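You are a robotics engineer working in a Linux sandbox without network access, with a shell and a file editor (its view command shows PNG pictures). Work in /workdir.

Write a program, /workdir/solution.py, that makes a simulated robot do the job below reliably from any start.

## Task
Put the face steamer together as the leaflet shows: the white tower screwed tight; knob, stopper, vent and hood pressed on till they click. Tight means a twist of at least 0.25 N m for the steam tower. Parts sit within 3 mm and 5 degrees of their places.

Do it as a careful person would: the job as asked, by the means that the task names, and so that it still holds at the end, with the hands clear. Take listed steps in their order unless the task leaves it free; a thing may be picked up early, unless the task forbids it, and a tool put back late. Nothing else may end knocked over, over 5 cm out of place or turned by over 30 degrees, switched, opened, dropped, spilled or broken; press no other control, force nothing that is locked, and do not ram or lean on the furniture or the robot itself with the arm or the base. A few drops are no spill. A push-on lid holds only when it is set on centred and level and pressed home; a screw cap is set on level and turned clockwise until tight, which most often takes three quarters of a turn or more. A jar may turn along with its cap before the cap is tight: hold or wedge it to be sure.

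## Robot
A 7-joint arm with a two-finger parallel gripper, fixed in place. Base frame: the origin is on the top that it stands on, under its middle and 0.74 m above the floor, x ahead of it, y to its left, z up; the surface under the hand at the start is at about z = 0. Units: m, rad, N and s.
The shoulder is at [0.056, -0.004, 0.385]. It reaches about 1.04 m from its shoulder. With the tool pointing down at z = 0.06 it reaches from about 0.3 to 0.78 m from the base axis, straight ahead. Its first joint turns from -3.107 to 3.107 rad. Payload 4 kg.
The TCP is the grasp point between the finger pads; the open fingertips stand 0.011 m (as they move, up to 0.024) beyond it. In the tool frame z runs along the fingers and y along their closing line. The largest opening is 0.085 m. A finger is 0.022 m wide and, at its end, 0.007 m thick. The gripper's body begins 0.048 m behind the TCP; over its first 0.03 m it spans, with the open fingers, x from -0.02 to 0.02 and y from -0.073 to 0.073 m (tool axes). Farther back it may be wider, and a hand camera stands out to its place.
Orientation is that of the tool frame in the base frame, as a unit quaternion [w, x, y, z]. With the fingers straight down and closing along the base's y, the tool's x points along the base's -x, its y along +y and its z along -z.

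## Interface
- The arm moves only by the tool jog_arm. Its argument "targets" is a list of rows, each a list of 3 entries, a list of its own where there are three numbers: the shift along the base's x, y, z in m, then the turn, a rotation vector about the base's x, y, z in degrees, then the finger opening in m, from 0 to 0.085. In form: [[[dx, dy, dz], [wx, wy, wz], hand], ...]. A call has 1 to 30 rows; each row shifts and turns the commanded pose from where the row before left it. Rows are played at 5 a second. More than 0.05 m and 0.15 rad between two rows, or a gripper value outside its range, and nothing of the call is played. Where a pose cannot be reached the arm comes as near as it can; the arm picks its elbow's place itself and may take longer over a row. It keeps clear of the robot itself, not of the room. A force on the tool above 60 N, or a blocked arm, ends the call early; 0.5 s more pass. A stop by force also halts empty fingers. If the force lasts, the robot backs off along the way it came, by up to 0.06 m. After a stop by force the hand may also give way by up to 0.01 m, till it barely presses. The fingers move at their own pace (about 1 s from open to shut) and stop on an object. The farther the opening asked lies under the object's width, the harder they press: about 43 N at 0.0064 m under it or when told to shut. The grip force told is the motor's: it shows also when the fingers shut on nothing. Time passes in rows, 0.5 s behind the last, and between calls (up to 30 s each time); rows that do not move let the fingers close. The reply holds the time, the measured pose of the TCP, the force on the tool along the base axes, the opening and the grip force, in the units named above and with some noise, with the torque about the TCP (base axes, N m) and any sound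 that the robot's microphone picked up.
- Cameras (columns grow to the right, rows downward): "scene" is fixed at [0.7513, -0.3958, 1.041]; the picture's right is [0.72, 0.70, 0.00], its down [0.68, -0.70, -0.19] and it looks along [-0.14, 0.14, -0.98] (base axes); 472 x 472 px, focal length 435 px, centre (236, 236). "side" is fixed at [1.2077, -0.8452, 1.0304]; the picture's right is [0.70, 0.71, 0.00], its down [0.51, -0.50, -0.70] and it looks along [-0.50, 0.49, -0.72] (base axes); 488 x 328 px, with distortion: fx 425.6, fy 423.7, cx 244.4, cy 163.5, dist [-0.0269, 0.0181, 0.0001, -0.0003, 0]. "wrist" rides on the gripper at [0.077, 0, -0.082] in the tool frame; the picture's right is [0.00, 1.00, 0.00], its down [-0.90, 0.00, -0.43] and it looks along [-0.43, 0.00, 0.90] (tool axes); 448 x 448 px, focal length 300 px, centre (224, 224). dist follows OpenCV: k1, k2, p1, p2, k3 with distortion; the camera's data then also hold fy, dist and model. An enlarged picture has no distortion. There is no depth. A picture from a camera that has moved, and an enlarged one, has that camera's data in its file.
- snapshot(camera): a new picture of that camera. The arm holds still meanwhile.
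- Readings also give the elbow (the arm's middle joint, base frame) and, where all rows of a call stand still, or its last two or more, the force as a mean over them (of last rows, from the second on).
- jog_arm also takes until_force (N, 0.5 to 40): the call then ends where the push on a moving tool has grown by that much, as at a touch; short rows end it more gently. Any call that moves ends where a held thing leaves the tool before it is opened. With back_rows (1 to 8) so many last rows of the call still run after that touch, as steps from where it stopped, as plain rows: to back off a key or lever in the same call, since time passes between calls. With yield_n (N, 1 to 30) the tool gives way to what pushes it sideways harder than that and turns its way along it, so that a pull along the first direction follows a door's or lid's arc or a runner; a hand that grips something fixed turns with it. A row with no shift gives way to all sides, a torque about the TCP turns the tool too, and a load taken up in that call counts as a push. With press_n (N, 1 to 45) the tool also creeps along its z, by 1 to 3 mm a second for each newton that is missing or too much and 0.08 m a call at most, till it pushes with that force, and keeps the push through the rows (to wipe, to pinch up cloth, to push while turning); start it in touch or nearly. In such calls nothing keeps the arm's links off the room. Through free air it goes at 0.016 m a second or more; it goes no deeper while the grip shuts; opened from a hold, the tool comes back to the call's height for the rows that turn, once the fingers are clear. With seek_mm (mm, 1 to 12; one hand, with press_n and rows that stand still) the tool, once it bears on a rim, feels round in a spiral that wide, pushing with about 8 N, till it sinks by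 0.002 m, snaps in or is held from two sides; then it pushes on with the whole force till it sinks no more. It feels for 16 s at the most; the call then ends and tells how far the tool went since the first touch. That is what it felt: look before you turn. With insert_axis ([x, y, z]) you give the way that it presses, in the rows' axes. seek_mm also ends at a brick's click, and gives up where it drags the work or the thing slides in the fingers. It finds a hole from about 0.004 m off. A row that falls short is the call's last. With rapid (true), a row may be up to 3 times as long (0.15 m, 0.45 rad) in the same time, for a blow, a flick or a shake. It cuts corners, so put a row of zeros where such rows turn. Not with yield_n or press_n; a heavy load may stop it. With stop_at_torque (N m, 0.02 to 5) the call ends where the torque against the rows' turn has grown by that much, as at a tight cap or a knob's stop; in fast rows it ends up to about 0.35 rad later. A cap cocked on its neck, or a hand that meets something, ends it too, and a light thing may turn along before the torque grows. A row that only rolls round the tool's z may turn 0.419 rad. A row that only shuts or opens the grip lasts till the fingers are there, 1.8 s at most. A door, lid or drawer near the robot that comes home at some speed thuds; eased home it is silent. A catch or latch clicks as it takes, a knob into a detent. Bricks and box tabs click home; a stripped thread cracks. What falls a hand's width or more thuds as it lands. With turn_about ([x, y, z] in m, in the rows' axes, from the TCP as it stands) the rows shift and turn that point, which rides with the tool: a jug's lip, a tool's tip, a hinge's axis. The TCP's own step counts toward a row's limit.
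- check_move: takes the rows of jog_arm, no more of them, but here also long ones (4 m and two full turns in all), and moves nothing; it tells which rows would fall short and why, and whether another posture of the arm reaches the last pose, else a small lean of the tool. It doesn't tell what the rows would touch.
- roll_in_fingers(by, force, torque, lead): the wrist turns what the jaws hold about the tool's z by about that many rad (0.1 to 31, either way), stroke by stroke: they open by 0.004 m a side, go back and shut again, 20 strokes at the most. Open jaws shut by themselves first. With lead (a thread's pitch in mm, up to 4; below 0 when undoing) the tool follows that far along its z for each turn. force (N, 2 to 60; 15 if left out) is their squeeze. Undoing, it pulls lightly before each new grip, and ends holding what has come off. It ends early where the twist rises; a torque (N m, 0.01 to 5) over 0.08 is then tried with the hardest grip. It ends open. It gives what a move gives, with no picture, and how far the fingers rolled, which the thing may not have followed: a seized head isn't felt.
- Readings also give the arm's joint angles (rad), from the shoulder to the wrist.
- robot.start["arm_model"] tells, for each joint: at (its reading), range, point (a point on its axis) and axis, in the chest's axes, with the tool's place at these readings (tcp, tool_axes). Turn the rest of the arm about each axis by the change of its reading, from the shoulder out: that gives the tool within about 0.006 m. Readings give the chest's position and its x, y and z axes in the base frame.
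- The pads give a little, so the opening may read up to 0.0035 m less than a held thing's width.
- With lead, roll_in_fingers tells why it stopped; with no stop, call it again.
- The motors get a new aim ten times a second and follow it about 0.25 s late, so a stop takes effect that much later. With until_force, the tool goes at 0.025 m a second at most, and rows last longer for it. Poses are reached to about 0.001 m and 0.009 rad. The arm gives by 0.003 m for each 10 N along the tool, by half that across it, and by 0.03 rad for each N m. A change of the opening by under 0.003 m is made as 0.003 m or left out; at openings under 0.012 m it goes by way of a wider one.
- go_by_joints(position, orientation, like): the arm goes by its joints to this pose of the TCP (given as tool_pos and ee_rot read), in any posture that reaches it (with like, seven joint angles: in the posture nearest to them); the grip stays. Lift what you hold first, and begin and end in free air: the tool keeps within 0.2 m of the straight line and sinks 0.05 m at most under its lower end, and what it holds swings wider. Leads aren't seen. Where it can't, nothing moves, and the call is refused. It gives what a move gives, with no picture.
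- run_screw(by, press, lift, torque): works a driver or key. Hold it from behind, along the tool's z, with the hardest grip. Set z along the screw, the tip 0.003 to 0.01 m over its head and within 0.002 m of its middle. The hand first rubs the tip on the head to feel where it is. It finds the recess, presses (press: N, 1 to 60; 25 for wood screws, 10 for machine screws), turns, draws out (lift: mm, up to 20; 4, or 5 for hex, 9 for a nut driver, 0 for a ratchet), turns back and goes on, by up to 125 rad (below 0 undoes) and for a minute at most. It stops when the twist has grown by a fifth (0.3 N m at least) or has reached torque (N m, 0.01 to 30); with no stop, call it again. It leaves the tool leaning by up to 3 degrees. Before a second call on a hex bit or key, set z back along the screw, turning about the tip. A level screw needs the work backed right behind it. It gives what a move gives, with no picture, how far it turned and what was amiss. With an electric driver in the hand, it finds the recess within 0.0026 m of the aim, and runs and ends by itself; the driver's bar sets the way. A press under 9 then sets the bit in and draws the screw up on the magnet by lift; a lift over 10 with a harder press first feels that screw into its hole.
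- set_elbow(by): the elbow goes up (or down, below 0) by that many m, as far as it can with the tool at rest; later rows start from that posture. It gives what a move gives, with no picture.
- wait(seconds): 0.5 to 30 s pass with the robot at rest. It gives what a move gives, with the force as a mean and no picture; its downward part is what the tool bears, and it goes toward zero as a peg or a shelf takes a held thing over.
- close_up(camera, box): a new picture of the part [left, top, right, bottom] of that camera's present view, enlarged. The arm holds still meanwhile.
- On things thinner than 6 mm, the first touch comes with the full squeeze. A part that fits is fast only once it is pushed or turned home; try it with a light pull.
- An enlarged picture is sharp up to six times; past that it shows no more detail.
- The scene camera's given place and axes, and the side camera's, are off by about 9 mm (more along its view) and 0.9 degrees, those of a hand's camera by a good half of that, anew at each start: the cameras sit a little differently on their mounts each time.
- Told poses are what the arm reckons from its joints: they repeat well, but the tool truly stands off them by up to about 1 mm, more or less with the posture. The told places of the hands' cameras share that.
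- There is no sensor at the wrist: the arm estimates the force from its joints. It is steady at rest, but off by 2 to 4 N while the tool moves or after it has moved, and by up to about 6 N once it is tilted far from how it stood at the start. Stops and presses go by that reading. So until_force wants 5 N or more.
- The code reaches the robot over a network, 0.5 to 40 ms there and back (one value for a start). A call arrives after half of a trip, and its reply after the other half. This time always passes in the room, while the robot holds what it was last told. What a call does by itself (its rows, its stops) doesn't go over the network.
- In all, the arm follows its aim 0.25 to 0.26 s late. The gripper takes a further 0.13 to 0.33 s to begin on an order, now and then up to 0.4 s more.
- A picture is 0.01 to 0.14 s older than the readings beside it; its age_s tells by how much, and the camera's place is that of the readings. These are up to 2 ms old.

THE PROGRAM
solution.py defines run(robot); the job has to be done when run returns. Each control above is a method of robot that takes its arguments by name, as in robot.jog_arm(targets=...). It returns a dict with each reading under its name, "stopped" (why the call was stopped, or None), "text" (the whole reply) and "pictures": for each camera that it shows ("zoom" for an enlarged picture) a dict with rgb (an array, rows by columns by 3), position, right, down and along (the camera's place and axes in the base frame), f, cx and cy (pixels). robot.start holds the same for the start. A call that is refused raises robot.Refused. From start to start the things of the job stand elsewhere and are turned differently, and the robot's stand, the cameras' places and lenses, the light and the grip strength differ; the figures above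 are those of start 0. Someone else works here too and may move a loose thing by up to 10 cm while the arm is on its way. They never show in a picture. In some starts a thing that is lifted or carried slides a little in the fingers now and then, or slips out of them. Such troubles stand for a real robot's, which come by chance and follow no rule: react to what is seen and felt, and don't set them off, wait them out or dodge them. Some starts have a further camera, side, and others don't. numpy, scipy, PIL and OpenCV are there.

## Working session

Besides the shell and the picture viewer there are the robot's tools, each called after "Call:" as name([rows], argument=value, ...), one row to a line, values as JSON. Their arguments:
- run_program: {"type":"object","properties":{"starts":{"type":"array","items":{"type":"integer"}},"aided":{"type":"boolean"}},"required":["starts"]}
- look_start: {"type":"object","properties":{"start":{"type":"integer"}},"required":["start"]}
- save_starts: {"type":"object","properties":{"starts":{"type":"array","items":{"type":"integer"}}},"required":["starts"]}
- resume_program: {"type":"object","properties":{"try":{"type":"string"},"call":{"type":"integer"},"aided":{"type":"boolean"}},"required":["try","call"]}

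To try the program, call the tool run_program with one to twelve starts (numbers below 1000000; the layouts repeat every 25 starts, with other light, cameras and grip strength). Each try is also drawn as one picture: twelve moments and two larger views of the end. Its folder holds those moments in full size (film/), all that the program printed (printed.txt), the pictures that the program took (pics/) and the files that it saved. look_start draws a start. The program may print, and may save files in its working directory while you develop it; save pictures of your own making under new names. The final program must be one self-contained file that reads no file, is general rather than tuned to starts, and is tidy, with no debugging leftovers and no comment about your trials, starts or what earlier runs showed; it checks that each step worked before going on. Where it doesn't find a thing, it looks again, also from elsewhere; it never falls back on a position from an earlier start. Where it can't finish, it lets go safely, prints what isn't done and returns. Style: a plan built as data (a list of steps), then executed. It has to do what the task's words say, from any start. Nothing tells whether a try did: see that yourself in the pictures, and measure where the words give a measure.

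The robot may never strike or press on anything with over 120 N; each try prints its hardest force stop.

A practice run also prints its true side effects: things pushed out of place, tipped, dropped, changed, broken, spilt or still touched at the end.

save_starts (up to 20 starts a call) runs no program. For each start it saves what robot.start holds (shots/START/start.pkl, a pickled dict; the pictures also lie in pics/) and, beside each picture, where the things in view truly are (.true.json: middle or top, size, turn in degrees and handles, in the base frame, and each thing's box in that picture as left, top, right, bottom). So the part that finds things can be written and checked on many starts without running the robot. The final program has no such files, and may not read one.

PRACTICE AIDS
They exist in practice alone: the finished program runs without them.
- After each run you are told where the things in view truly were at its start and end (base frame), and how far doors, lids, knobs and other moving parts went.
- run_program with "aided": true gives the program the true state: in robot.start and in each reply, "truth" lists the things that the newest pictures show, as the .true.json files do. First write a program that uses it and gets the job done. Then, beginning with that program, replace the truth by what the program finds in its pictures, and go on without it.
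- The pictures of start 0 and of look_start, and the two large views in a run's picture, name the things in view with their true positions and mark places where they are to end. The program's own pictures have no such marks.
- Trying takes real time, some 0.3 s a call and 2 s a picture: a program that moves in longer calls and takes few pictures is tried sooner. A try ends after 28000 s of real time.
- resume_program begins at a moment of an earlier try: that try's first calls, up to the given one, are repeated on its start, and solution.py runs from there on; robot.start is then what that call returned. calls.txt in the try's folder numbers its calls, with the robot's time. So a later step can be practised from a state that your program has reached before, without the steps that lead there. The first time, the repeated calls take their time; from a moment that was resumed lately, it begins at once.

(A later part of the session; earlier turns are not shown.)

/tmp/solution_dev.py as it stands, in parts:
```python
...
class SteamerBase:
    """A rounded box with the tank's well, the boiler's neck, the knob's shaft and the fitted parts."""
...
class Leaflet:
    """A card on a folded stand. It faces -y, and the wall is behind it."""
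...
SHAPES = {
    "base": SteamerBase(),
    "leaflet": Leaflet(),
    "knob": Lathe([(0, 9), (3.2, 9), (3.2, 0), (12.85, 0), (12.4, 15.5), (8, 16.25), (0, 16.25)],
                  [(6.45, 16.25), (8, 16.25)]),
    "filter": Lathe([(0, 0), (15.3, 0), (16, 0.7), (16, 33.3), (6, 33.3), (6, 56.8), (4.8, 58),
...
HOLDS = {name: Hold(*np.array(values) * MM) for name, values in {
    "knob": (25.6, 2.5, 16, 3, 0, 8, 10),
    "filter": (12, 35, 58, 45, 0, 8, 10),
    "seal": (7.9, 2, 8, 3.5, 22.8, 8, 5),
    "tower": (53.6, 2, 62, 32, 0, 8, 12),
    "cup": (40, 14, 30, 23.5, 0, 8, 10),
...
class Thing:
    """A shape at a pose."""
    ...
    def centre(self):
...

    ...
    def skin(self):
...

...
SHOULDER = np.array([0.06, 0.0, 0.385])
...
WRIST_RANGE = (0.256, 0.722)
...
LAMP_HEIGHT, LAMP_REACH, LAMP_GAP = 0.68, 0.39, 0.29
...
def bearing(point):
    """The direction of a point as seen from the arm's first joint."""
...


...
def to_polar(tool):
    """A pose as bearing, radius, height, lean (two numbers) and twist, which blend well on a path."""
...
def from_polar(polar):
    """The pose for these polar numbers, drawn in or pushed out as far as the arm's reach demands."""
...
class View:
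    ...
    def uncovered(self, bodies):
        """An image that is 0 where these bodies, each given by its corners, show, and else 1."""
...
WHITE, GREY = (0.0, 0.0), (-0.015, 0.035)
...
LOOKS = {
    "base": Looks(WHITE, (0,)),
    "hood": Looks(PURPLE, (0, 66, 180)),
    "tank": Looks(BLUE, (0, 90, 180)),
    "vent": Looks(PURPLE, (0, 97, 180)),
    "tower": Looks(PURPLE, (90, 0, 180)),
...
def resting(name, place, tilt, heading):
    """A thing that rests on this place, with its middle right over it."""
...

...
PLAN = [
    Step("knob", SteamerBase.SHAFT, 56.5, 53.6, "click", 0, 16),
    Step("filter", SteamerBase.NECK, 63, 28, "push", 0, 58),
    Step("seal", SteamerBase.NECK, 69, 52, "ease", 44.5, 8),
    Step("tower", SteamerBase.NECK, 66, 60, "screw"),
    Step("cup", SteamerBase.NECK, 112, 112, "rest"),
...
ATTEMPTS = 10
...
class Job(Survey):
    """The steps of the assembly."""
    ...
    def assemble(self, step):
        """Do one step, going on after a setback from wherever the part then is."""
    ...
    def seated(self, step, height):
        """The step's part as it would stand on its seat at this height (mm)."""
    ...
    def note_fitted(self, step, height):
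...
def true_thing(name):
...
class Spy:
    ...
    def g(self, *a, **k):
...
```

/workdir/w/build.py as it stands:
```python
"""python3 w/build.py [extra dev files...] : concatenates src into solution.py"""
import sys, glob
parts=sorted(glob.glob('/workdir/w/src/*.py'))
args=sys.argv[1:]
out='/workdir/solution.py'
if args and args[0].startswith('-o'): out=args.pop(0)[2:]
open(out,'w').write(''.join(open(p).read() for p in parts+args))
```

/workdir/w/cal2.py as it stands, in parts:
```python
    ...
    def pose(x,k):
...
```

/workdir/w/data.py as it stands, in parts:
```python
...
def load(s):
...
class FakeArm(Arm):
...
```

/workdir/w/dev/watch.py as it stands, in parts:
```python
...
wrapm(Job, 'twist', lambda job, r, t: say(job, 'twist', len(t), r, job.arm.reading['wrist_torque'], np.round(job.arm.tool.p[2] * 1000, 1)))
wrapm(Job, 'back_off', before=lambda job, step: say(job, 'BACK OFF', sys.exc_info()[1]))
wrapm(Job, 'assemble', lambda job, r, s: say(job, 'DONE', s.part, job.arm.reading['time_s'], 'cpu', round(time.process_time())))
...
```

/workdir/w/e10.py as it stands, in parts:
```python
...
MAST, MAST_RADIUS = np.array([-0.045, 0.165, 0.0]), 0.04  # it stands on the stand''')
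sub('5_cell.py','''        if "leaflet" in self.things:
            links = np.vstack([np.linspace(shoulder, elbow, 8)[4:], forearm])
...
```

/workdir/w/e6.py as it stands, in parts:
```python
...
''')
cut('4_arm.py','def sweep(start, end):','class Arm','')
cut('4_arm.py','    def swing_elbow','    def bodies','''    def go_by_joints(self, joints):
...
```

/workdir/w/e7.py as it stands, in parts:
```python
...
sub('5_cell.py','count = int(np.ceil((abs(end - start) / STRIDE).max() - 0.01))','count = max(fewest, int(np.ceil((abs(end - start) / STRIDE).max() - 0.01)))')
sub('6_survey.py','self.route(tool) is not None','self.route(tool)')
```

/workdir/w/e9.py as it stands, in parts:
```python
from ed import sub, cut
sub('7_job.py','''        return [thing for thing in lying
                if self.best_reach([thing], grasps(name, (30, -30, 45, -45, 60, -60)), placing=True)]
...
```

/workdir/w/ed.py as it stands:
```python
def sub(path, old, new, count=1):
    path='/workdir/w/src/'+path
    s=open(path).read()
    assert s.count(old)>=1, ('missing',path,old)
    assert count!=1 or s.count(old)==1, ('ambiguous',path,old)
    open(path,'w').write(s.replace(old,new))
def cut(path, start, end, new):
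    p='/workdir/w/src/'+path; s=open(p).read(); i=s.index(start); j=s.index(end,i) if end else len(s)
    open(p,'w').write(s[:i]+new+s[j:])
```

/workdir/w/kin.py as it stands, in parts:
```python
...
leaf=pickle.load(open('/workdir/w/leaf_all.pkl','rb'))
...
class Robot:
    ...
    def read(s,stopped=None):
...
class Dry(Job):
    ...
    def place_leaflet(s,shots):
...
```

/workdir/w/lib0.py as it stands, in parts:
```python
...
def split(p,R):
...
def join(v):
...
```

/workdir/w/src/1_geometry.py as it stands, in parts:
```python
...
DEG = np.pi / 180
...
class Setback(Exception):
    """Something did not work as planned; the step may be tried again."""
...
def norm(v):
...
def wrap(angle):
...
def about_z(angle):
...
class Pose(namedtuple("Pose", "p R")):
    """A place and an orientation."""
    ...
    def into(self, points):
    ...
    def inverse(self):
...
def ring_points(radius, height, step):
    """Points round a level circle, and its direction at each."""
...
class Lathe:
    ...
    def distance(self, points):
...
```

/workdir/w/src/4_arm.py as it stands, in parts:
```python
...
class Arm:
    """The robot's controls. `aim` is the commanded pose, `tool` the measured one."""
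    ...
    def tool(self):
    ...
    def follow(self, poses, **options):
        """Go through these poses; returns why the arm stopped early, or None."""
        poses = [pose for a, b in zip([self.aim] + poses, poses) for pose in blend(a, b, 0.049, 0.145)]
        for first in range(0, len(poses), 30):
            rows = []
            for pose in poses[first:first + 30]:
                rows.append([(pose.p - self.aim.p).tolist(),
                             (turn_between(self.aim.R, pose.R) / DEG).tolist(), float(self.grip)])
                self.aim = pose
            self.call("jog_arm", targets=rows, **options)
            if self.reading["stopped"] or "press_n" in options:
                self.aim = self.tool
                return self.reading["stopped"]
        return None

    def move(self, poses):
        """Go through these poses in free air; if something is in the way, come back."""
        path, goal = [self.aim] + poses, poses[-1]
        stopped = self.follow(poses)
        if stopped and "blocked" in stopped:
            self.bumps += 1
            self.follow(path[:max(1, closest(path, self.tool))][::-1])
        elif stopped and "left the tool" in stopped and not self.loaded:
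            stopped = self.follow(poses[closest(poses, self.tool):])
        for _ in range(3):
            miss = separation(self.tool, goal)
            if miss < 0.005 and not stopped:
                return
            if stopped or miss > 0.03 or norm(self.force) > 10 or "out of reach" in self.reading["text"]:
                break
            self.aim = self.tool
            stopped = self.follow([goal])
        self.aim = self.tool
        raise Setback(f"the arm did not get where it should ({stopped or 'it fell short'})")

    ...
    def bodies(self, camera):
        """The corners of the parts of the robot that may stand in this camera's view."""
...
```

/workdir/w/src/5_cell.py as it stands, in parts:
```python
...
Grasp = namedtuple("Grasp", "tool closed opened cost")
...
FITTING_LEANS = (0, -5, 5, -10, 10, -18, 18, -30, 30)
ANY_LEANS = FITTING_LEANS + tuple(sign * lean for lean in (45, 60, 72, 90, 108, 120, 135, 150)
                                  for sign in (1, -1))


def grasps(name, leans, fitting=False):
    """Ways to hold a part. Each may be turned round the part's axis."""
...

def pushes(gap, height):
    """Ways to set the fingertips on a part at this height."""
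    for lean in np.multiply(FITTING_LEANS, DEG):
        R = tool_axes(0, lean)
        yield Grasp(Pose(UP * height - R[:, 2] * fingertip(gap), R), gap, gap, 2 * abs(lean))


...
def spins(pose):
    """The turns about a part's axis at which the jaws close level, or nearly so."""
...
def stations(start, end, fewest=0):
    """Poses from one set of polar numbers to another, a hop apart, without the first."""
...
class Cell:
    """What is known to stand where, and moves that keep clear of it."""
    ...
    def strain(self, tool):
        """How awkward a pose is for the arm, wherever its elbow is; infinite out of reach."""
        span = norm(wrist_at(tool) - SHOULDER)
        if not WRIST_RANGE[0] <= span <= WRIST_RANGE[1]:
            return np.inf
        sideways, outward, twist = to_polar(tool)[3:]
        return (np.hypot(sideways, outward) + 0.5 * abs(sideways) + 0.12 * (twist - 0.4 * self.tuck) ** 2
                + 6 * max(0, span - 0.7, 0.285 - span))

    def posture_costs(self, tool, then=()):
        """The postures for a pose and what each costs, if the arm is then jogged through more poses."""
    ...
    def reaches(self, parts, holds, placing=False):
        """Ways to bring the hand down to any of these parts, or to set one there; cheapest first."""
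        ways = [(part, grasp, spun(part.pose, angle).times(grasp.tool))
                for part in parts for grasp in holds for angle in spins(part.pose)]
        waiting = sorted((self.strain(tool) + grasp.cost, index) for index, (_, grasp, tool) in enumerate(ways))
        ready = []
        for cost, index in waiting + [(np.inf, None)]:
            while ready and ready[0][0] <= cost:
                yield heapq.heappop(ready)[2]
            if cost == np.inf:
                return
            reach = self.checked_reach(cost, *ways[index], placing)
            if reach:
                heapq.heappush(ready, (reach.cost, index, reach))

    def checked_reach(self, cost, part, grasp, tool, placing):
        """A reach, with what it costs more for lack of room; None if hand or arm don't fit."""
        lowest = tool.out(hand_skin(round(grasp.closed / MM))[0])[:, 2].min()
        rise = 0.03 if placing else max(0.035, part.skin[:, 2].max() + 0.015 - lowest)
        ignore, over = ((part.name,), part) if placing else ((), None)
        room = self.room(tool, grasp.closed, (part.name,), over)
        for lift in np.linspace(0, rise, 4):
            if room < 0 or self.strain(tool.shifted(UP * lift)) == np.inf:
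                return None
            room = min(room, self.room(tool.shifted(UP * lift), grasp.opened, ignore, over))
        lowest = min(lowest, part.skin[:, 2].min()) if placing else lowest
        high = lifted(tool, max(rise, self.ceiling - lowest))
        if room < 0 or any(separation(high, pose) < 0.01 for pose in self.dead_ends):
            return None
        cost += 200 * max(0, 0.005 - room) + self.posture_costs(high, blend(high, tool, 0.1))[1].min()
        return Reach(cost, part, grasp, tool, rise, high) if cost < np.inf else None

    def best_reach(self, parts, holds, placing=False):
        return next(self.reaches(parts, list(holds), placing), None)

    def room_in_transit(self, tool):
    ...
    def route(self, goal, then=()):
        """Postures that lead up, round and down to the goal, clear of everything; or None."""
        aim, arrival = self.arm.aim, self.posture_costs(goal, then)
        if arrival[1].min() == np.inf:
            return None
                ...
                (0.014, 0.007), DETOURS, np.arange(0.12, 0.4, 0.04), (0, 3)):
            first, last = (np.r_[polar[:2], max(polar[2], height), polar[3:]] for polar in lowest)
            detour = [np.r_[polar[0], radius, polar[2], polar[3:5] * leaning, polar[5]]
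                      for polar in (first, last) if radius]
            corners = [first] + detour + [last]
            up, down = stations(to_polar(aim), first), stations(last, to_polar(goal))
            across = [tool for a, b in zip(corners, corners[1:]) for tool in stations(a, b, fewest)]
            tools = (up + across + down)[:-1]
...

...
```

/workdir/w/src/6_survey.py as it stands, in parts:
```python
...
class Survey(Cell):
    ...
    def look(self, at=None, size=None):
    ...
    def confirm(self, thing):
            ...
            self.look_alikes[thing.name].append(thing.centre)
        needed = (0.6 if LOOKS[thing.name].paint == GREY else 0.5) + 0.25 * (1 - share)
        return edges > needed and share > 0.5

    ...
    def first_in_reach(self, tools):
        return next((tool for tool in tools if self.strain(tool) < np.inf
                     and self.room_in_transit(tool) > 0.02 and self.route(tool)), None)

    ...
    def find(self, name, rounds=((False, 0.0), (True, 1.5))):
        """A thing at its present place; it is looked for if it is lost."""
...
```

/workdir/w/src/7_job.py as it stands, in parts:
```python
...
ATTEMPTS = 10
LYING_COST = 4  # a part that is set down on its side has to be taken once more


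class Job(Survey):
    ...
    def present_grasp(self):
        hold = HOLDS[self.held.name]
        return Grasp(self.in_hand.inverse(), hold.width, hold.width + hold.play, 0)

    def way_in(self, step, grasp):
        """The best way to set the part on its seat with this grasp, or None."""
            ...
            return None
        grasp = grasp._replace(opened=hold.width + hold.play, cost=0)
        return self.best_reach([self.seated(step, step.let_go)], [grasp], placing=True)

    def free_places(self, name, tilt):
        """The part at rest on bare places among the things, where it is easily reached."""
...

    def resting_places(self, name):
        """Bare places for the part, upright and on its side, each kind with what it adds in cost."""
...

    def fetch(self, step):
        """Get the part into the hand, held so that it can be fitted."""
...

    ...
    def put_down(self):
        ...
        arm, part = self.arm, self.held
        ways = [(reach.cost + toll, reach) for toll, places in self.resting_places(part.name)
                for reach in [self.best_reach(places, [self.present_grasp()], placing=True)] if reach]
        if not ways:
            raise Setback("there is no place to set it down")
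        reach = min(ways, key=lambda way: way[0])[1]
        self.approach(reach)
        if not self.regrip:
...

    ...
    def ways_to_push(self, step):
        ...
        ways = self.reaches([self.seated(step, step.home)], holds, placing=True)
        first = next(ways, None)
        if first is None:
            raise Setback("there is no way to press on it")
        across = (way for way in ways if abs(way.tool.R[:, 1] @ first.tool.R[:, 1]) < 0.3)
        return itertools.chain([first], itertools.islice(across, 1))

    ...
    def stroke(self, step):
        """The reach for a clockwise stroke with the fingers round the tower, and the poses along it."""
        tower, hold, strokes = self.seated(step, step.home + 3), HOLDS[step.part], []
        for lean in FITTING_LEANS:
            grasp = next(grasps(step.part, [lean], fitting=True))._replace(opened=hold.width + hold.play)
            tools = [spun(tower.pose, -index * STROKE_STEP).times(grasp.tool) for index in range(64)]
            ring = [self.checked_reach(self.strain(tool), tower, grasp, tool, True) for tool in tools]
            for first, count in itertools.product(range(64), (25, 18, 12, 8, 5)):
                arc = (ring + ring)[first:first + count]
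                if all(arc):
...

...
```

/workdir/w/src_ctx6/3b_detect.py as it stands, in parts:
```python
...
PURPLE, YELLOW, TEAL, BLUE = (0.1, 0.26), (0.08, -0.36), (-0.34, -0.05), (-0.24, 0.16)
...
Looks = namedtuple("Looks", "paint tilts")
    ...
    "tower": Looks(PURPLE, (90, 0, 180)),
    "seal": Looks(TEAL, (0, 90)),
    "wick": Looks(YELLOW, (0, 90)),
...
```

View /tmp/m.png

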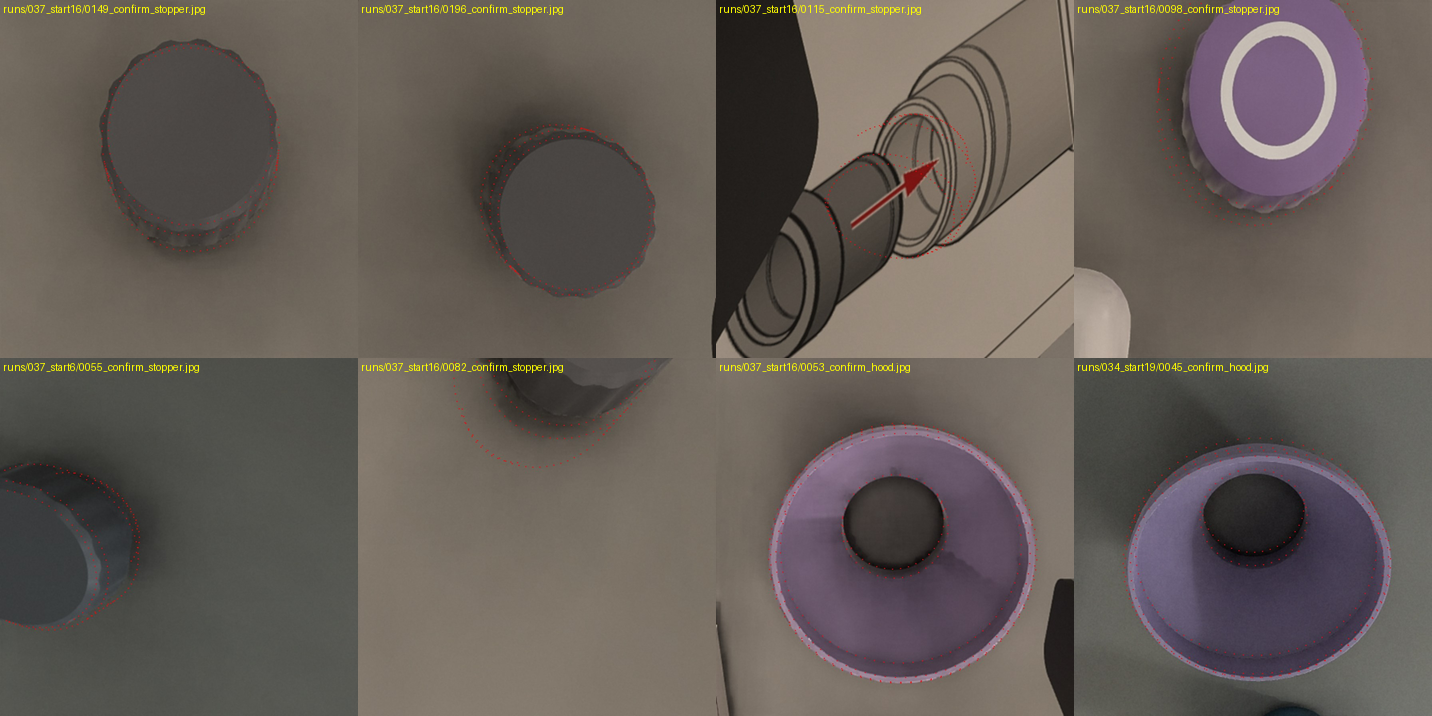

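```bash
cd /workdir/w; cat > /tmp/e3.py <<'E'
from ed import sub, cut
sub('6_survey.py','''        needed = (0.6 if LOOKS[thing.name].paint == GREY else 0.5) + 0.25 * (1 - share)
''','''        needed = {GREY: 0.55, WHITE: 0.5}.get(LOOKS[thing.name].paint, 0.44) + 0.25 * (1 - share)
''')
E
PYTHONPATH=. python3 /tmp/e3.py; cd ..; for d in runs/03[0-7]_start*; do [ -f $d/say.txt ] || continue; echo "$(basename $d): $(grep -E 'BACK OFF' $d/say.txt | sed 's/BACK OFF //; s/the arm did not get where it should//' | cut -c1-48 | head -6 | tr '\n' ';') || $(grep -E 'PICK' $d/say.txt | awk '{print $3}' | uniq -c | awk '$1>1{printf "%s*%s ",$2,$1}')"; done; grep -h -E "confirm .* True" runs/03*/say.txt | grep -v -E "tilt0/0|tower.*tilt90" | cut -c1-100
```

```text
030_start0: [333] the fingers did not close on it as they sh;[357] it does not go onto its seat;[529] None; || tower*2 wick*3 
030_start8: [188] it stands 16 mm too high;[207] it stands 2 mm too high;[226] it stands 12 mm too high;[414] it does not go onto its seat;[436] it has slid too far in the fingers;[450] it is no longer where it was; || tower*2 wick*4 
031_start1: [119]  (stopped in row 9: the held thing left th;[562] None; || filter*3 tower*2 
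031_start10: [377] the fingers did not close on it as they sh;[391] the fingers did not close on it as they sh;[406] the fingers did not close on it as they sh;[421] the fingers did not close on it as they sh;[436] the fingers did not close on it as they sh;[488] the fingers did not close on it as they sh; || tower*2 wick*11 
031_start2: [207]  (stopped in row 10: the held thing left t;[534] None; || tower*3 
031_start3: [241] the base is no longer where it was;[266] the base has been moved;[272] the base is no longer where it was;[292] the base has been moved;[322] the base is no longer where it was;[340] the base has been moved; || tower*2 
031_start5: [724]  (stopped in row 1: the held thing left th;[767] None; || tower*2 hood*2 
031_start8: [531] None; || tower*2 
032_start11: [272]  (stopped in row 3: the held thing left th;[296]  (stopped in row 3: the held thing left th;[411] it can't be held so that it can be fitted;[448]  (stopped in row 2: the held thing left th;[538] it can't be held so that it can be fitted;[626] it can't be held so that it can be fitted; || tower*28 
032_start12: [564] None; || tower*3 
032_start13: [580] None; || tower*2 hood*2 
032_start14: [71]  (stopped in row 6: the arm was blocked (up;[73]  (stopped in row 3: the arm was blocked (up;[75]  (stopped in row 3: the arm was blocked; th;[77]  (stopped in row 3: the arm was blocked; th;[79]  (stopped in row 3: the arm was blocked; th;[199]  (stopped in row 3: the held thing left th; || knob*6 tower*2 
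032_start4: [193] it has slid too far in the fingers;[198] the hand met something on its way down;[203] the hand met something on its way down;[208] the hand met something on its way down;[213] the hand met something on its way down;[218] the hand met something on its way down; || 
032_start6: [94] it is no longer where it was;[252] there is no clear way for the arm;[270] there is no clear way for the arm;[272] there is no clear way for the arm;[274] there is no clear way for the arm;[276] there is no clear way for the arm; || filter*2 tower*2 
032_start7: [92] it is not on its seat;[102] there is no way to take it;[108] there is no way to take it;[114] there is no way to take it;[120] there is no way to take it;[126] there is no way to take it; || 
032_start9: [418] it is no longer where it was;[552] None; || tower*2 stopper*2 
034_start14: [158] things have been moved; || seal*2 tower*2 
034_start19: [373] it is no longer where it was; || tower*2 cup*2 
034_start4:  || tower*2 
034_start6: [257] the robot refused a move (it found no way ;[261] the robot refused a move (it found no way ;[265] the robot refused a move (it found no way ;[269] the robot refused a move (it found no way ;[273] the robot refused a move (it found no way ;[278] the robot refused a move (it found no way ; || 
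037_start10:  || tower*2 
037_start11:  || 
037_start15:  || tower*2 
037_start16: [245] things have been moved; || filter*2 tower*2 
037_start6:  || tower*2 
037_start7:  || tower*2 hood*2 
[123] confirm filter True [0.66 1.  ] err[1 0 0] tilt90/90
[100] confirm knob True [0.72 1.  ] err[0 0 0] tilt180/180
[106] confirm knob True [0.75 1.  ] err[0 0 0] tilt180/180
[112] confirm knob True [0.76 1.  ] err[0 0 0] tilt180/180
[118] confirm knob True [0.77 1.  ] err[0 0 0] tilt180/180
[124] confirm knob True [0.76 1.  ] err[0 0 0] tilt180/180
[130] confirm knob True [0.76 1.  ] err[0 0 0] tilt180/180
[136] confirm knob True [0.77 1.  ] err[0 0 0] tilt180/180
```

```bash
cd /workdir; pkill -f kin.py; cat > w/tip.py <<'E'
"""tip.py seed count [part:tilt ...]: dry run of one step with its part fallen between its place and the base"""
exec(open('/workdir/w/kin.py').read().split("mode=int(sys.argv[1])")[0])
seed,count=int(sys.argv[1]),int(sys.argv[2]); ATTEMPTS=2
cases=[(c.split(':')[0],int(c.split(':')[1])) for c in sys.argv[3:]] or [(s.part,t) for s in PLAN for t in LOOKS[s.part].tilts if t]
class Tip(Dry):
    def pick(s,reach):
        s.arm.robot.width=HOLDS[reach.part.name].width; s.log.append(f"{reach.part.tilt/DEG:.0f}/{np.arccos(-reach.tool.R[2,2])/DEG:.0f}")
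        Job.pick(s,reach)
    def screw(s,step): pass
    push=ease=click=screw
def setup(name,tilt,st_no):
    global st,rb,L
    st=load(st_no); SHAPES['base']=SteamerBase(); job0=Cell(None)
    things={n:true_thing(n) for n in LOOKS}; things['base'].pose=Pose(things['base'].pose.p*[1,1,0],things['base'].pose.R)
    L=Pose(*leaf[st_no]); seen=[t.centre for t in things.values()]; middle=np.mean(seen,0)*[1,1,0]
    sh,mi=L.into(np.array([SHOULDER,middle])); job0.tuck=np.sign(mi[0]-sh[0])*(sh[1]>Leaflet.WALL-LAMP_REACH); job0.arm=FakeArm({}); job0.arm.bumps=0
    job0.things={'leaflet':Thing('leaflet',L)}; q,c=job0.posture_costs(from_polar([bearing(middle),0.4,0.2,0,0,0])); st['joint angles']=q[c.argmin()]
    rb=Robot(st); job=rb.job=Tip(Arm(rb)); job.log=[]; job.n0=1; job.things=things; job.lost=set(); job.calibrated=True; job.seen_at=seen; job.middle=middle; job.place_leaflet([])
    for step in PLAN:
        if step.part==name: break
        job.note_fitted(step,step.home)
    rng=np.random.default_rng([seed,st_no,tilt,len(name)]); a,b=things[name].centre,job.seated(step,0).pose.p
    for _ in range(200):
        t=resting(name,(a+(b-a)*rng.uniform(0,1)+rng.normal(size=3)*0.03)*[1,1,0],tilt*DEG,rng.uniform(0,7))
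        if job.distance(t.skin,(name,),table=False).min()>0.003: break
    things[name]=t
    return job,step
if count:
  for name,tilt in cases:
    res=[]; t0=time.process_time(); ok=0
    for st_no in np.random.default_rng([seed,tilt,len(name)]).permutation(20)[:count]:
        job,step=setup(name,tilt,st_no); out=io.StringIO(); room=job.distance(job.things[name].skin,(name,),table=False).min()
        with contextlib.redirect_stdout(out):
            try: job.assemble(step); ok+=1; res.append(str(len(job.log)))
            except Setback as e: res.append(f"[L{st_no} room{room*1000:.0f} {' '.join(job.log[:5])} {str(e)[9:22]}]")
    print(name,tilt,f'{ok}/{count} cpu{(time.process_time()-t0)/count:.0f}',*res,flush=True)
E
export OMP_NUM_THREADS=1; (timeout 560 python3 w/tip.py 1 6 knob:90 knob:180 filter:90 filter:115 seal:90 tower:90 tower:180 cup:80 cup:180 wick:90 > /tmp/t0.txt 2>&1 &) ; timeout 560 python3 w/tip.py 1 6 tank:90 tank:180 stopper:64 stopper:90 stopper:180 vent:97 vent:180 hood:66 hood:180 > /tmp/t1.txt 2>&1; sleep 5; cat /tmp/t0.txt /tmp/t1.txt
```

```text
knob 90 5/6 cpu20 4 [L16 room6 90/18 90/0 90/0 90/0 90/0 be held so th] 4 2 4 2
knob 180 1/6 cpu10 [L10 room40 refind no way to tak] [L4 room29 refind no way to tak] [L5 room17 refind no way to tak] 4 [L13 room10 refind no way to tak] [L16 room37 refind no way to tak]
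filter 90 6/6 cpu6 2 2 2 2 2 2
filter 115 4/6 cpu9 [L0 room33 refind no way to tak] 3 3 3 [L11 room25 refind no way to tak] 3
seal 90 0/6 cpu2 [L13 room40 refind no way to tak] [L16 room40 refind no way to tak] [L17 room40 refind no way to tak] [L19 room9 refind no way to tak] [L9 room17 refind no way to tak] [L10 room40 refind no way to tak]
tower 90 6/6 cpu5 2 2 2 2 2 2
tower 180 4/6 cpu11 3 3 [L17 room19 180/60 no place to s] [L11 room16 refind no way to tak] 3 3
cup 80 6/6 cpu7 2 2 3 2 2 2
tank 90 6/6 cpu5 2 2 2 2 2 2
tank 180 3/6 cpu13 3 [L4 room40 refind no way to tak] 3 [L15 room40 180/60 no place to s] 3 [L16 room40 180/72 no place to s]
stopper 64 6/6 cpu6 2 2 2 2 3 3
stopper 90 4/6 cpu7 3 3 3 [L14 room40 90/23 no place to s] [L10 room31 90/18 no place to s] 3
stopper 180 0/6 cpu9 [L3 room40 refind no way to tak] [L19 room40 refind no way to tak] [L11 room40 refind no way to tak] [L9 room36 refind no way to tak] [L12 room40 refind no way to tak] [L4 room40 refind no way to tak]
vent 97 6/6 cpu10 2 3 3 3 2 2
vent 180 4/6 cpu14 [L10 room32 180/60 no place to s] [L4 room10 refind no way to tak] 4 3 3 3
hood 66 4/6 cpu3 1 [L7 room37 refind no way to tak] 1 2 [L15 room40 refind no way to tak] 2
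hood 180 0/6 cpu3 [L10 room39 refind no way to tak] [L4 room10 refind no way to tak] [L5 room40 refind no way to tak] [L15 room6 refind no way to tak] [L13 room40 refind no way to tak] [L16 room40 refind no way to tak]
```

```bash
cd /workdir/w; cat > /tmp/e4.py <<'E'
from ed import sub, cut
sub('7_job.py','''LYING_COST = 4  # a part that is set down on its side has to be taken once more
''','''

class Stopovers:
    """Bare places where a part can be set down: upright, on its side, and upside down.

    A place of a later kind is of use only if the part can be got from it to the kind before.
    """

    def __init__(self, cell, name, places):
        side = min(LOOKS[name].tilts, key=lambda tilt: abs(tilt - 90))
        self.cell, self.holds = cell, list(grasps(name, ANY_LEANS))
        self.kinds = [[resting(name, place, tilt * DEG, bearing(place) + heading * DEG)
                       for place in places for heading in range(0, 360, step)]
                      for tilt, step in ((0, 360), (side, 45), (180, 360))]
        self.picks, self.drops = {}, {}

    def way_up(self, part, kind):
        """The best way to take the part so that it can be set on a place of this kind; or None."""
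        if (part, kind) not in self.picks:
            self.picks[part, kind] = self.cell.best_pick(
                part, self.holds, lambda grasp: self.way_down(grasp, kind))
        return self.picks[part, kind]

    def way_down(self, grasp, kind):
        """A good way to set the part on a place of this kind, with the cost of all that follows."""
        key = grasp.tool.p.tobytes(), grasp.tool.R.tobytes(), kind
        if key not in self.drops:
            ways = self.cell.reaches(self.kinds[kind], [grasp], placing=True)
            if kind:
                ways = (way._replace(cost=way.cost + then.cost) for way in ways
                        for then in [self.way_up(way.part, kind - 1)] if then)
            self.drops[key] = min(itertools.islice(ways, 6 if kind else 1),
                                  key=lambda way: way.cost, default=None)
        return self.drops[key]
''')
cut('7_job.py','    def free_places(self, name, tilt):','    def fetch(self, step):','''    def stopovers(self, name):
        """Bare places among the things where the part is easily reached."""
        view, radius = self.arm.look("scene"), SHAPES[name].size
        marked = view.detail * view.uncovered(self.arm.bodies("scene") + [self.things[name].skin])
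        border = cv2.convexHull(np.array(self.seen_at, np.float32)[:, :2].copy())
        places = []
        for away, side in itertools.product(np.arange(0.36, 0.67, 0.03), np.arange(-110, 111, 4) * DEG):
            place = SHOULDER * [1, 1, 0] + about_z(side)[:, 0] * away
            disc = place + np.vstack([ring_points(radius * share, 0.01, 0.01)[0] for share in (0.3, 0.7, 1.1)])
            room = self.distance(disc, (name,), table=False).min()
            if cv2.pointPolygonTest(border, place[:2].tolist(), False) > 0 and room > 0.01:
                places.append((10 * view.read(marked, disc).mean() - 30 * room
                               + norm(place - self.things[name].centre), place))
        chosen = []
        for _, place in sorted(places, key=lambda entry: entry[0]):
            if len(chosen) < 8 and all(norm(place - other) > 0.06 for other in chosen):
                chosen.append(place)
        return Stopovers(self, name, chosen)

    def choose_pick(self, step):
        """A way to take the part: to fit it if possible, else to set it where it can be taken better."""
        part = self.find(step.part)
        reach = self.best_pick(part, grasps(part.name, FITTING_LEANS, fitting=True),
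                               lambda grasp: self.way_in(step, grasp)) if part.tilt < 0.6 else None
        if not reach:
            stopovers = self.stopovers(part.name)
            reach = first(stopovers.way_up(part, kind) for kind in range(3))
        if not reach:
            self.lost.add(part.name)
            raise Setback("there is no way to take it")
        return reach

''')
sub('7_job.py','''        ways = [(reach.cost + toll, reach) for toll, places in self.resting_places(part.name)
                for reach in [self.best_reach(places, [self.present_grasp()], placing=True)] if reach]
        if not ways:
            raise Setback("there is no place to set it down")
        reach = min(ways, key=lambda way: way[0])[1]
''','''        stopovers = self.stopovers(part.name)
        reach = first(stopovers.way_down(self.present_grasp(), kind) for kind in range(3))
        if not reach:
            raise Setback("there is no place to set it down")
''')
sub('7_job.py','''        first = next(ways, None)
        if first is None:
            raise Setback("there is no way to press on it")
        across = (way for way in ways if abs(way.tool.R[:, 1] @ first.tool.R[:, 1]) < 0.3)
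        return itertools.chain([first], itertools.islice(across, 1))''','''        best = first(ways)
        if not best:
            raise Setback("there is no way to press on it")
        across = (way for way in ways if abs(way.tool.R[:, 1] @ best.tool.R[:, 1]) < 0.3)
        return itertools.chain([best], itertools.islice(across, 1))''')
sub('7_job.py','''            for first, count in itertools.product(range(64), (25, 18, 12, 8, 5)):
                arc = (ring + ring)[first:first + count]''','''            for start, count in itertools.product(range(64), (25, 18, 12, 8, 5)):
                arc = (ring + ring)[start:start + count]''')
sub('5_cell.py','''        return next(self.reaches(parts, list(holds), placing), None)
''','''        return first(self.reaches(parts, holds, placing))

    def best_pick(self, part, holds, onward):
        """The way to take a part that costs least together with the onward move; or None."""
        best, tried = None, set()
        for reach in self.reaches([part], holds):
            if best and reach.cost >= best.cost:
                break
            key = reach.grasp.tool.p.tobytes(), reach.grasp.tool.R.tobytes()
            then = key not in tried and onward(reach.grasp)
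            tried.add(key)
            if then and not (best and reach.cost + then.cost >= best.cost):
                best = reach._replace(cost=reach.cost + then.cost)
        return best
''')
sub('5_cell.py','''                for part in parts for grasp in holds for angle in spins(part.pose)]''','''                for grasp in holds for part in parts for angle in spins(part.pose)]''')
sub('5_cell.py','''ANY_LEANS = FITTING_LEANS + tuple(sign * lean for lean in (45, 60, 72, 90, 108, 120, 135, 150)
                                  for sign in (1, -1))
''','''ANY_LEANS = FITTING_LEANS + tuple(sign * lean for lean in (45, 60, 72, 90, 108, 120, 135, 150, 172)
                                  for sign in (1, -1))


def first(ways):
    """The first of these that is not None."""
    return next(filter(None, ways), None)
''')
sub('5_cell.py','''            first, last = (np.r_[polar[:2], max(polar[2], height), polar[3:]] for polar in lowest)
            detour = [np.r_[polar[0], radius, polar[2], polar[3:5] * leaning, polar[5]]
                      for polar in (first, last) if radius]
            corners = [first] + detour + [last]
            up, down = stations(to_polar(aim), first), stations(last, to_polar(goal))''','''            start, end = (np.r_[polar[:2], max(polar[2], height), polar[3:]] for polar in lowest)
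            detour = [np.r_[polar[0], radius, polar[2], polar[3:5] * leaning, polar[5]]
                      for polar in (start, end) if radius]
            corners = [start] + detour + [end]
            up, down = stations(to_polar(aim), start), stations(end, to_polar(goal))''')
sub('6_survey.py','''        return next((tool for tool in tools if self.strain(tool) < np.inf
                     and self.room_in_transit(tool) > 0.02 and self.route(tool)), None)''','''        return first(tool for tool in tools if self.strain(tool) < np.inf
                     and self.room_in_transit(tool) > 0.02 and self.route(tool))''')
sub('4_arm.py','''        for first in range(0, len(poses), 30):
            rows = []
            for pose in poses[first:first + 30]:''','''        for start in range(0, len(poses), 30):
            rows = []
            for pose in poses[start:start + 30]:''')
sub('3b_detect.py','''"seal": Looks(TEAL, (0, 90)),''','''"seal": Looks(TEAL, (0,)),''')
E
PYTHONPATH=. python3 /tmp/e4.py; grep -n "first" src/*.py | grep -v '"""' | cut -c1-140; cd ..; export OMP_NUM_THREADS=1; (timeout 570 python3 w/tip.py 1 6 knob:90 knob:180 filter:115 tower:90 tower:180 > /tmp/t0.txt 2>&1 &) ; timeout 570 python3 w/tip.py 1 6 stopper:180 tank:180 stopper:90 vent:180 hood:66 > /tmp/t1.txt 2>&1; sleep 3; cat /tmp/t0.txt /tmp/t1.txt
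```

```text
src/3b_detect.py:5:# Redness and blueness of the paints, and the tilts (degrees) at which things rest, usual one first.
src/5_cell.py:18:def first(ways):
src/5_cell.py:195:        return first(self.reaches(parts, holds, placing))
src/6_survey.py:8:MOVE_LIMIT = 0.13  # how far away a thing is looked for first when it has left its place
src/6_survey.py:127:        return self.first_in_reach(self.above_all(tool) for _, tool in tools)
src/6_survey.py:129:    def first_in_reach(self, tools):
src/6_survey.py:130:        return first(tool for tool in tools if self.strain(tool) < np.inf
src/6_survey.py:211:                tool = self.first_in_reach(
src/7_job.py:63:    first_fit = first_match = None  # how the held part showed when it was taken
src/7_job.py:152:            reach = first(stopovers.way_up(part, kind) for kind in range(3))
src/7_job.py:223:        self.first_match, pose = self.fit_in_hand(part.pose, view)
src/7_job.py:224:        self.first_fit = tool.inverse().times(pose)
src/7_job.py:239:        before = tool.times(self.first_fit)
src/7_job.py:242:        bar = max(match + 0.15, 0.85 * self.first_match)
src/7_job.py:243:        for angle in np.array([0, -8, 8, -18, 18, -30, 30]) * DEG if match < 0.72 * self.first_match else ():
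src/7_job.py:257:            self.in_hand, self.first_fit = tool.inverse().times(part.pose), tool.inverse().times(pose)
src/7_job.py:266:        reach = first(stopovers.way_down(self.present_grasp(), kind) for kind in range(3))
src/7_job.py:384:        best = first(ways)
knob 90 6/6 cpu27 3 3 2 2 3 2
wick 90 5/6 cpu9 3 [L16 room7 refind no way to tak] 2 2 2 3
```

```bash
cd /workdir; pkill -f tip.py; cat > /tmp/prof.py <<'E'
import sys,signal,cProfile,pstats
name,tilt,no=sys.argv[1],int(sys.argv[2]),int(sys.argv[3]); sys.argv=['x','1','0']
exec(open('/workdir/w/tip.py').read())
job,step=setup(name,tilt,no); so=job.stopovers(name); part=job.things[name]
t0=time.process_time(); ok=[(round(np.arctan2(g.tool.R[0,2],-g.tool.R[2,2])/DEG),g.opened,so.way_down(g,0)) for g in so.holds]; print('n holds',len(so.holds),'upright',time.process_time()-t0)
print({l:round(r.cost,1) for l,o,r in ok if r})
for t in so.kinds[1][:8]:
    t0=time.process_time(); r=so.way_up(t,0); print(t.centre.round(2),round(wrap(np.arctan2(t.pose.R[1,2],t.pose.R[0,2])-bearing(t.centre))/DEG),r and (round(r.cost,1),round(np.arccos(-r.tool.R[2,2])/DEG)),round(time.process_time()-t0,1))
pr=cProfile.Profile(); pr.enable(); so.way_up(so.kinds[1][9],0); pr.disable(); pstats.Stats(pr).sort_stats('cumtime').print_stats(12)
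E
OMP_NUM_THREADS=1 timeout 300 python3 /tmp/prof.py stopper 180 3 | cut -c1-150; OMP_NUM_THREADS=1 timeout 250 python3 /tmp/prof.py knob 180 10 | head -10
```

```text
n holds 108 upright 8.816570357
{0: np.float64(0.5), -5: np.float64(0.6), 5: np.float64(0.6), -10: np.float64(0.7), 10: np.float64(0.7), -18: np.float64(0.8), 18: np.float64(0.8), -3
[ 0.21 -0.33  0.01] 0 None 0.6
[ 0.21 -0.33  0.01] 45 (np.float64(3.1), 30) 0.7
[ 0.21 -0.33  0.01] 90 None 0.9
[ 0.21 -0.33  0.01] 135 (np.float64(3.6), 30) 0.8
[ 0.21 -0.33  0.01] -180 None 0.7
[ 0.21 -0.33  0.01] -135 (np.float64(3.4), 60) 0.7
[ 0.21 -0.33  0.01] -90 None 1.0
[ 0.21 -0.33  0.01] -45 None 0.7
         427038 function calls (426150 primitive calls) in 0.588 seconds

   Ordered by: cumulative time
   List reduced from 188 to 12 due to restriction <12>

   ncalls  tottime  percall  cumtime  percall filename:lineno(function)
        1    0.000    0.000    0.588    0.588 <string>:1572(way_up)
        1    0.001    0.001    0.588    0.588 <string>:1210(best_pick)
       21    0.002    0.000    0.588    0.028 <string>:1175(reaches)
      296    0.003    0.000    0.542    0.002 <string>:1190(checked_reach)
      408    0.039    0.000    0.401    0.001 <string>:1112(distance)
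      388    0.002    0.000    0.384    0.001 <string>:1127(room)
     1092    0.001    0.000    0.295    0.000 <string>:342(distance)
      388    0.023    0.000    0.236    0.001 <string>:226(distance)
     4564    0.085    0.000    0.208    0.000 <string>:170(distance)
       20    0.001    0.000    0.124    0.006 <string>:1164(posture_costs)
     4564    0.018    0.000    0.103    0.000 <string>:89(sample)
       60    0.003    0.000    0.079    0.001 <string>:442(foresee)


n holds 96 upright 17.332461535
{0: np.float64(0.7), -5: np.float64(1.1), 5: np.float64(1.1), -10: np.float64(1.2), 10: np.float64(1.2), -18: np.float64(1.3), 18: np.float64(1.4), -30: np.float64(1.6), 30: np.float64(1.6), 45: np.float64(2.0), -45: np.float64(1.9), 60: np.float64(2.3)}
[ 0.34 -0.22  0.01] 0 (np.float64(4.5), 30) 0.5
[ 0.34 -0.22  0.01] 45 (np.float64(4.4), 30) 0.6
[ 0.34 -0.22  0.01] 90 None 0.8
[ 0.34 -0.22  0.01] 135 None 0.7
[ 0.34 -0.22  0.01] -180 None 0.6
[ 0.34 -0.22  0.01] -135 (np.float64(4.2), 45) 0.7
[ 0.34 -0.22  0.01] -90 (np.float64(4.2), 30) 0.8
[ 0.34 -0.22  0.01] -45 (np.float64(3.8), 30) 0.6
```

```bash
cd /workdir/w; cat > /tmp/e5.py <<'E'
from ed import sub, cut
sub('5_cell.py','''        if not WRIST_RANGE[0] <= span <= WRIST_RANGE[1]:
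''','''        if not WRIST_RANGE[0] <= span <= WRIST_RANGE[1] or tool.R[2, 2] > -0.2:
''')
sub('5_cell.py','''        rise = 0.03 if placing else max(0.035, part.skin[:, 2].max() + 0.015 - lowest)
''','''        if lowest < 0.001:
            return None
        rise = 0.03 if placing else max(0.035, part.skin[:, 2].max() + 0.015 - lowest)
''')
sub('5_cell.py','''def pushes(gap, height):''','''def releasing(name, tool):
    """The grasp with which a part is set down, when the tool has this pose in the part's frame."""
    hold = HOLDS[name]
    return Grasp(tool, hold.width, hold.width + hold.play, 0)


def pushes(gap, height):''')
sub('7_job.py','''        self.cell, self.holds = cell, list(grasps(name, ANY_LEANS))
''','''        self.cell, self.name, self.holds = cell, name, list(grasps(name, ANY_LEANS))
''')
sub('7_job.py','''self.cell.reaches(self.kinds[kind], [grasp], placing=True)''','''self.cell.reaches(self.kinds[kind], [releasing(self.name, grasp.tool)], placing=True)''')
sub('7_job.py','''        hold = HOLDS[self.held.name]
        return Grasp(self.in_hand.inverse(), hold.width, hold.width + hold.play, 0)
''','''        return releasing(self.held.name, self.in_hand.inverse())
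''')
sub('7_job.py','''        grasp = grasp._replace(opened=hold.width + hold.play, cost=0)
        return self.best_reach([self.seated(step, step.let_go)], [grasp], placing=True)''','''        return self.best_reach([self.seated(step, step.let_go)], [releasing(step.part, grasp.tool)], placing=True)''')
sub('7_job.py','''        tower, hold, strokes = self.seated(step, step.home + 3), HOLDS[step.part], []
''','''        tower, strokes = self.seated(step, step.home + 3), []
''')
sub('7_job.py','''next(grasps(step.part, [lean], fitting=True))._replace(opened=hold.width + hold.play)''','''releasing(step.part, next(grasps(step.part, [lean], fitting=True)).tool)''')
E
PYTHONPATH=. python3 /tmp/e5.py; cd ..; cat > /tmp/prof.py <<'E'
import sys,signal,cProfile,pstats
name,tilt,no=sys.argv[1],int(sys.argv[2]),int(sys.argv[3]); sys.argv=['x','1','0']
exec(open('/workdir/w/tip.py').read())
job,step=setup(name,tilt,no); so=job.stopovers(name); part=job.things[name]
ln=lambda g: round(np.arctan2(g.tool.R[0,2],-g.tool.R[2,2])/DEG)
print('picks',{ln(r.grasp):round(float(r.cost),1) for r in list(job.reaches([part],so.holds))[::-1]})
for k in range(3):
    t0=time.process_time(); r=so.way_up(part,k); print(k,r and (round(r.cost,1),ln(r.grasp)),time.process_time()-t0,len(so.picks),sum(map(bool,so.picks.values())),len(so.drops))
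    if r: break
print('down',{ln(g):round(float(r.cost),1) for g in so.holds if abs(ln(g))>100 for r in [job.best_reach(so.kinds[1],[releasing(name,g.tool)],True)] if r})
E
export OMP_NUM_THREADS=1; timeout 280 python3 /tmp/prof.py stopper 180 3 | cut -c1-250; timeout 280 python3 /tmp/prof.py knob 180 10 | cut -c1-250
```

```text
picks {135: 2.1, 150: 1.8, -120: 2.0, -135: 1.5, -150: 1.2}
0 None 1.359215179 1 0 10
1 (np.float64(6.2), -120) 12.905619477 26 9 38
down {108: 0.3, -108: 0.3, 120: 0.7, -120: 0.6, 135: 1.5, -135: 1.5, 150: 1.8}
picks {-135: 2.2, -150: 1.7, -120: 2.7, 150: 1.5, -172: 0.8, 172: 0.8, 135: 2.1}
0 None 2.966861519 1 0 9
1 (np.float64(7.4), 150) 12.199834457 27 10 32
down {108: 0.4, -108: 0.4, 120: 1.0, -120: 1.0, 135: 1.8, -135: 1.8, 150: 2.2}
```

```bash
cd /workdir; export OMP_NUM_THREADS=1; python3 w/build.py w/dev/common.py w/dev/watch.py; (nohup python3 w/tip.py 1 5 knob:180 filter:115 tower:180 stopper:180 tank:180 stopper:90 vent:180 hood:66 cup:180 wick:90 knob:90 > /tmp/t2.txt 2>&1 &) ; sleep 1
```

```text
(no output)
```

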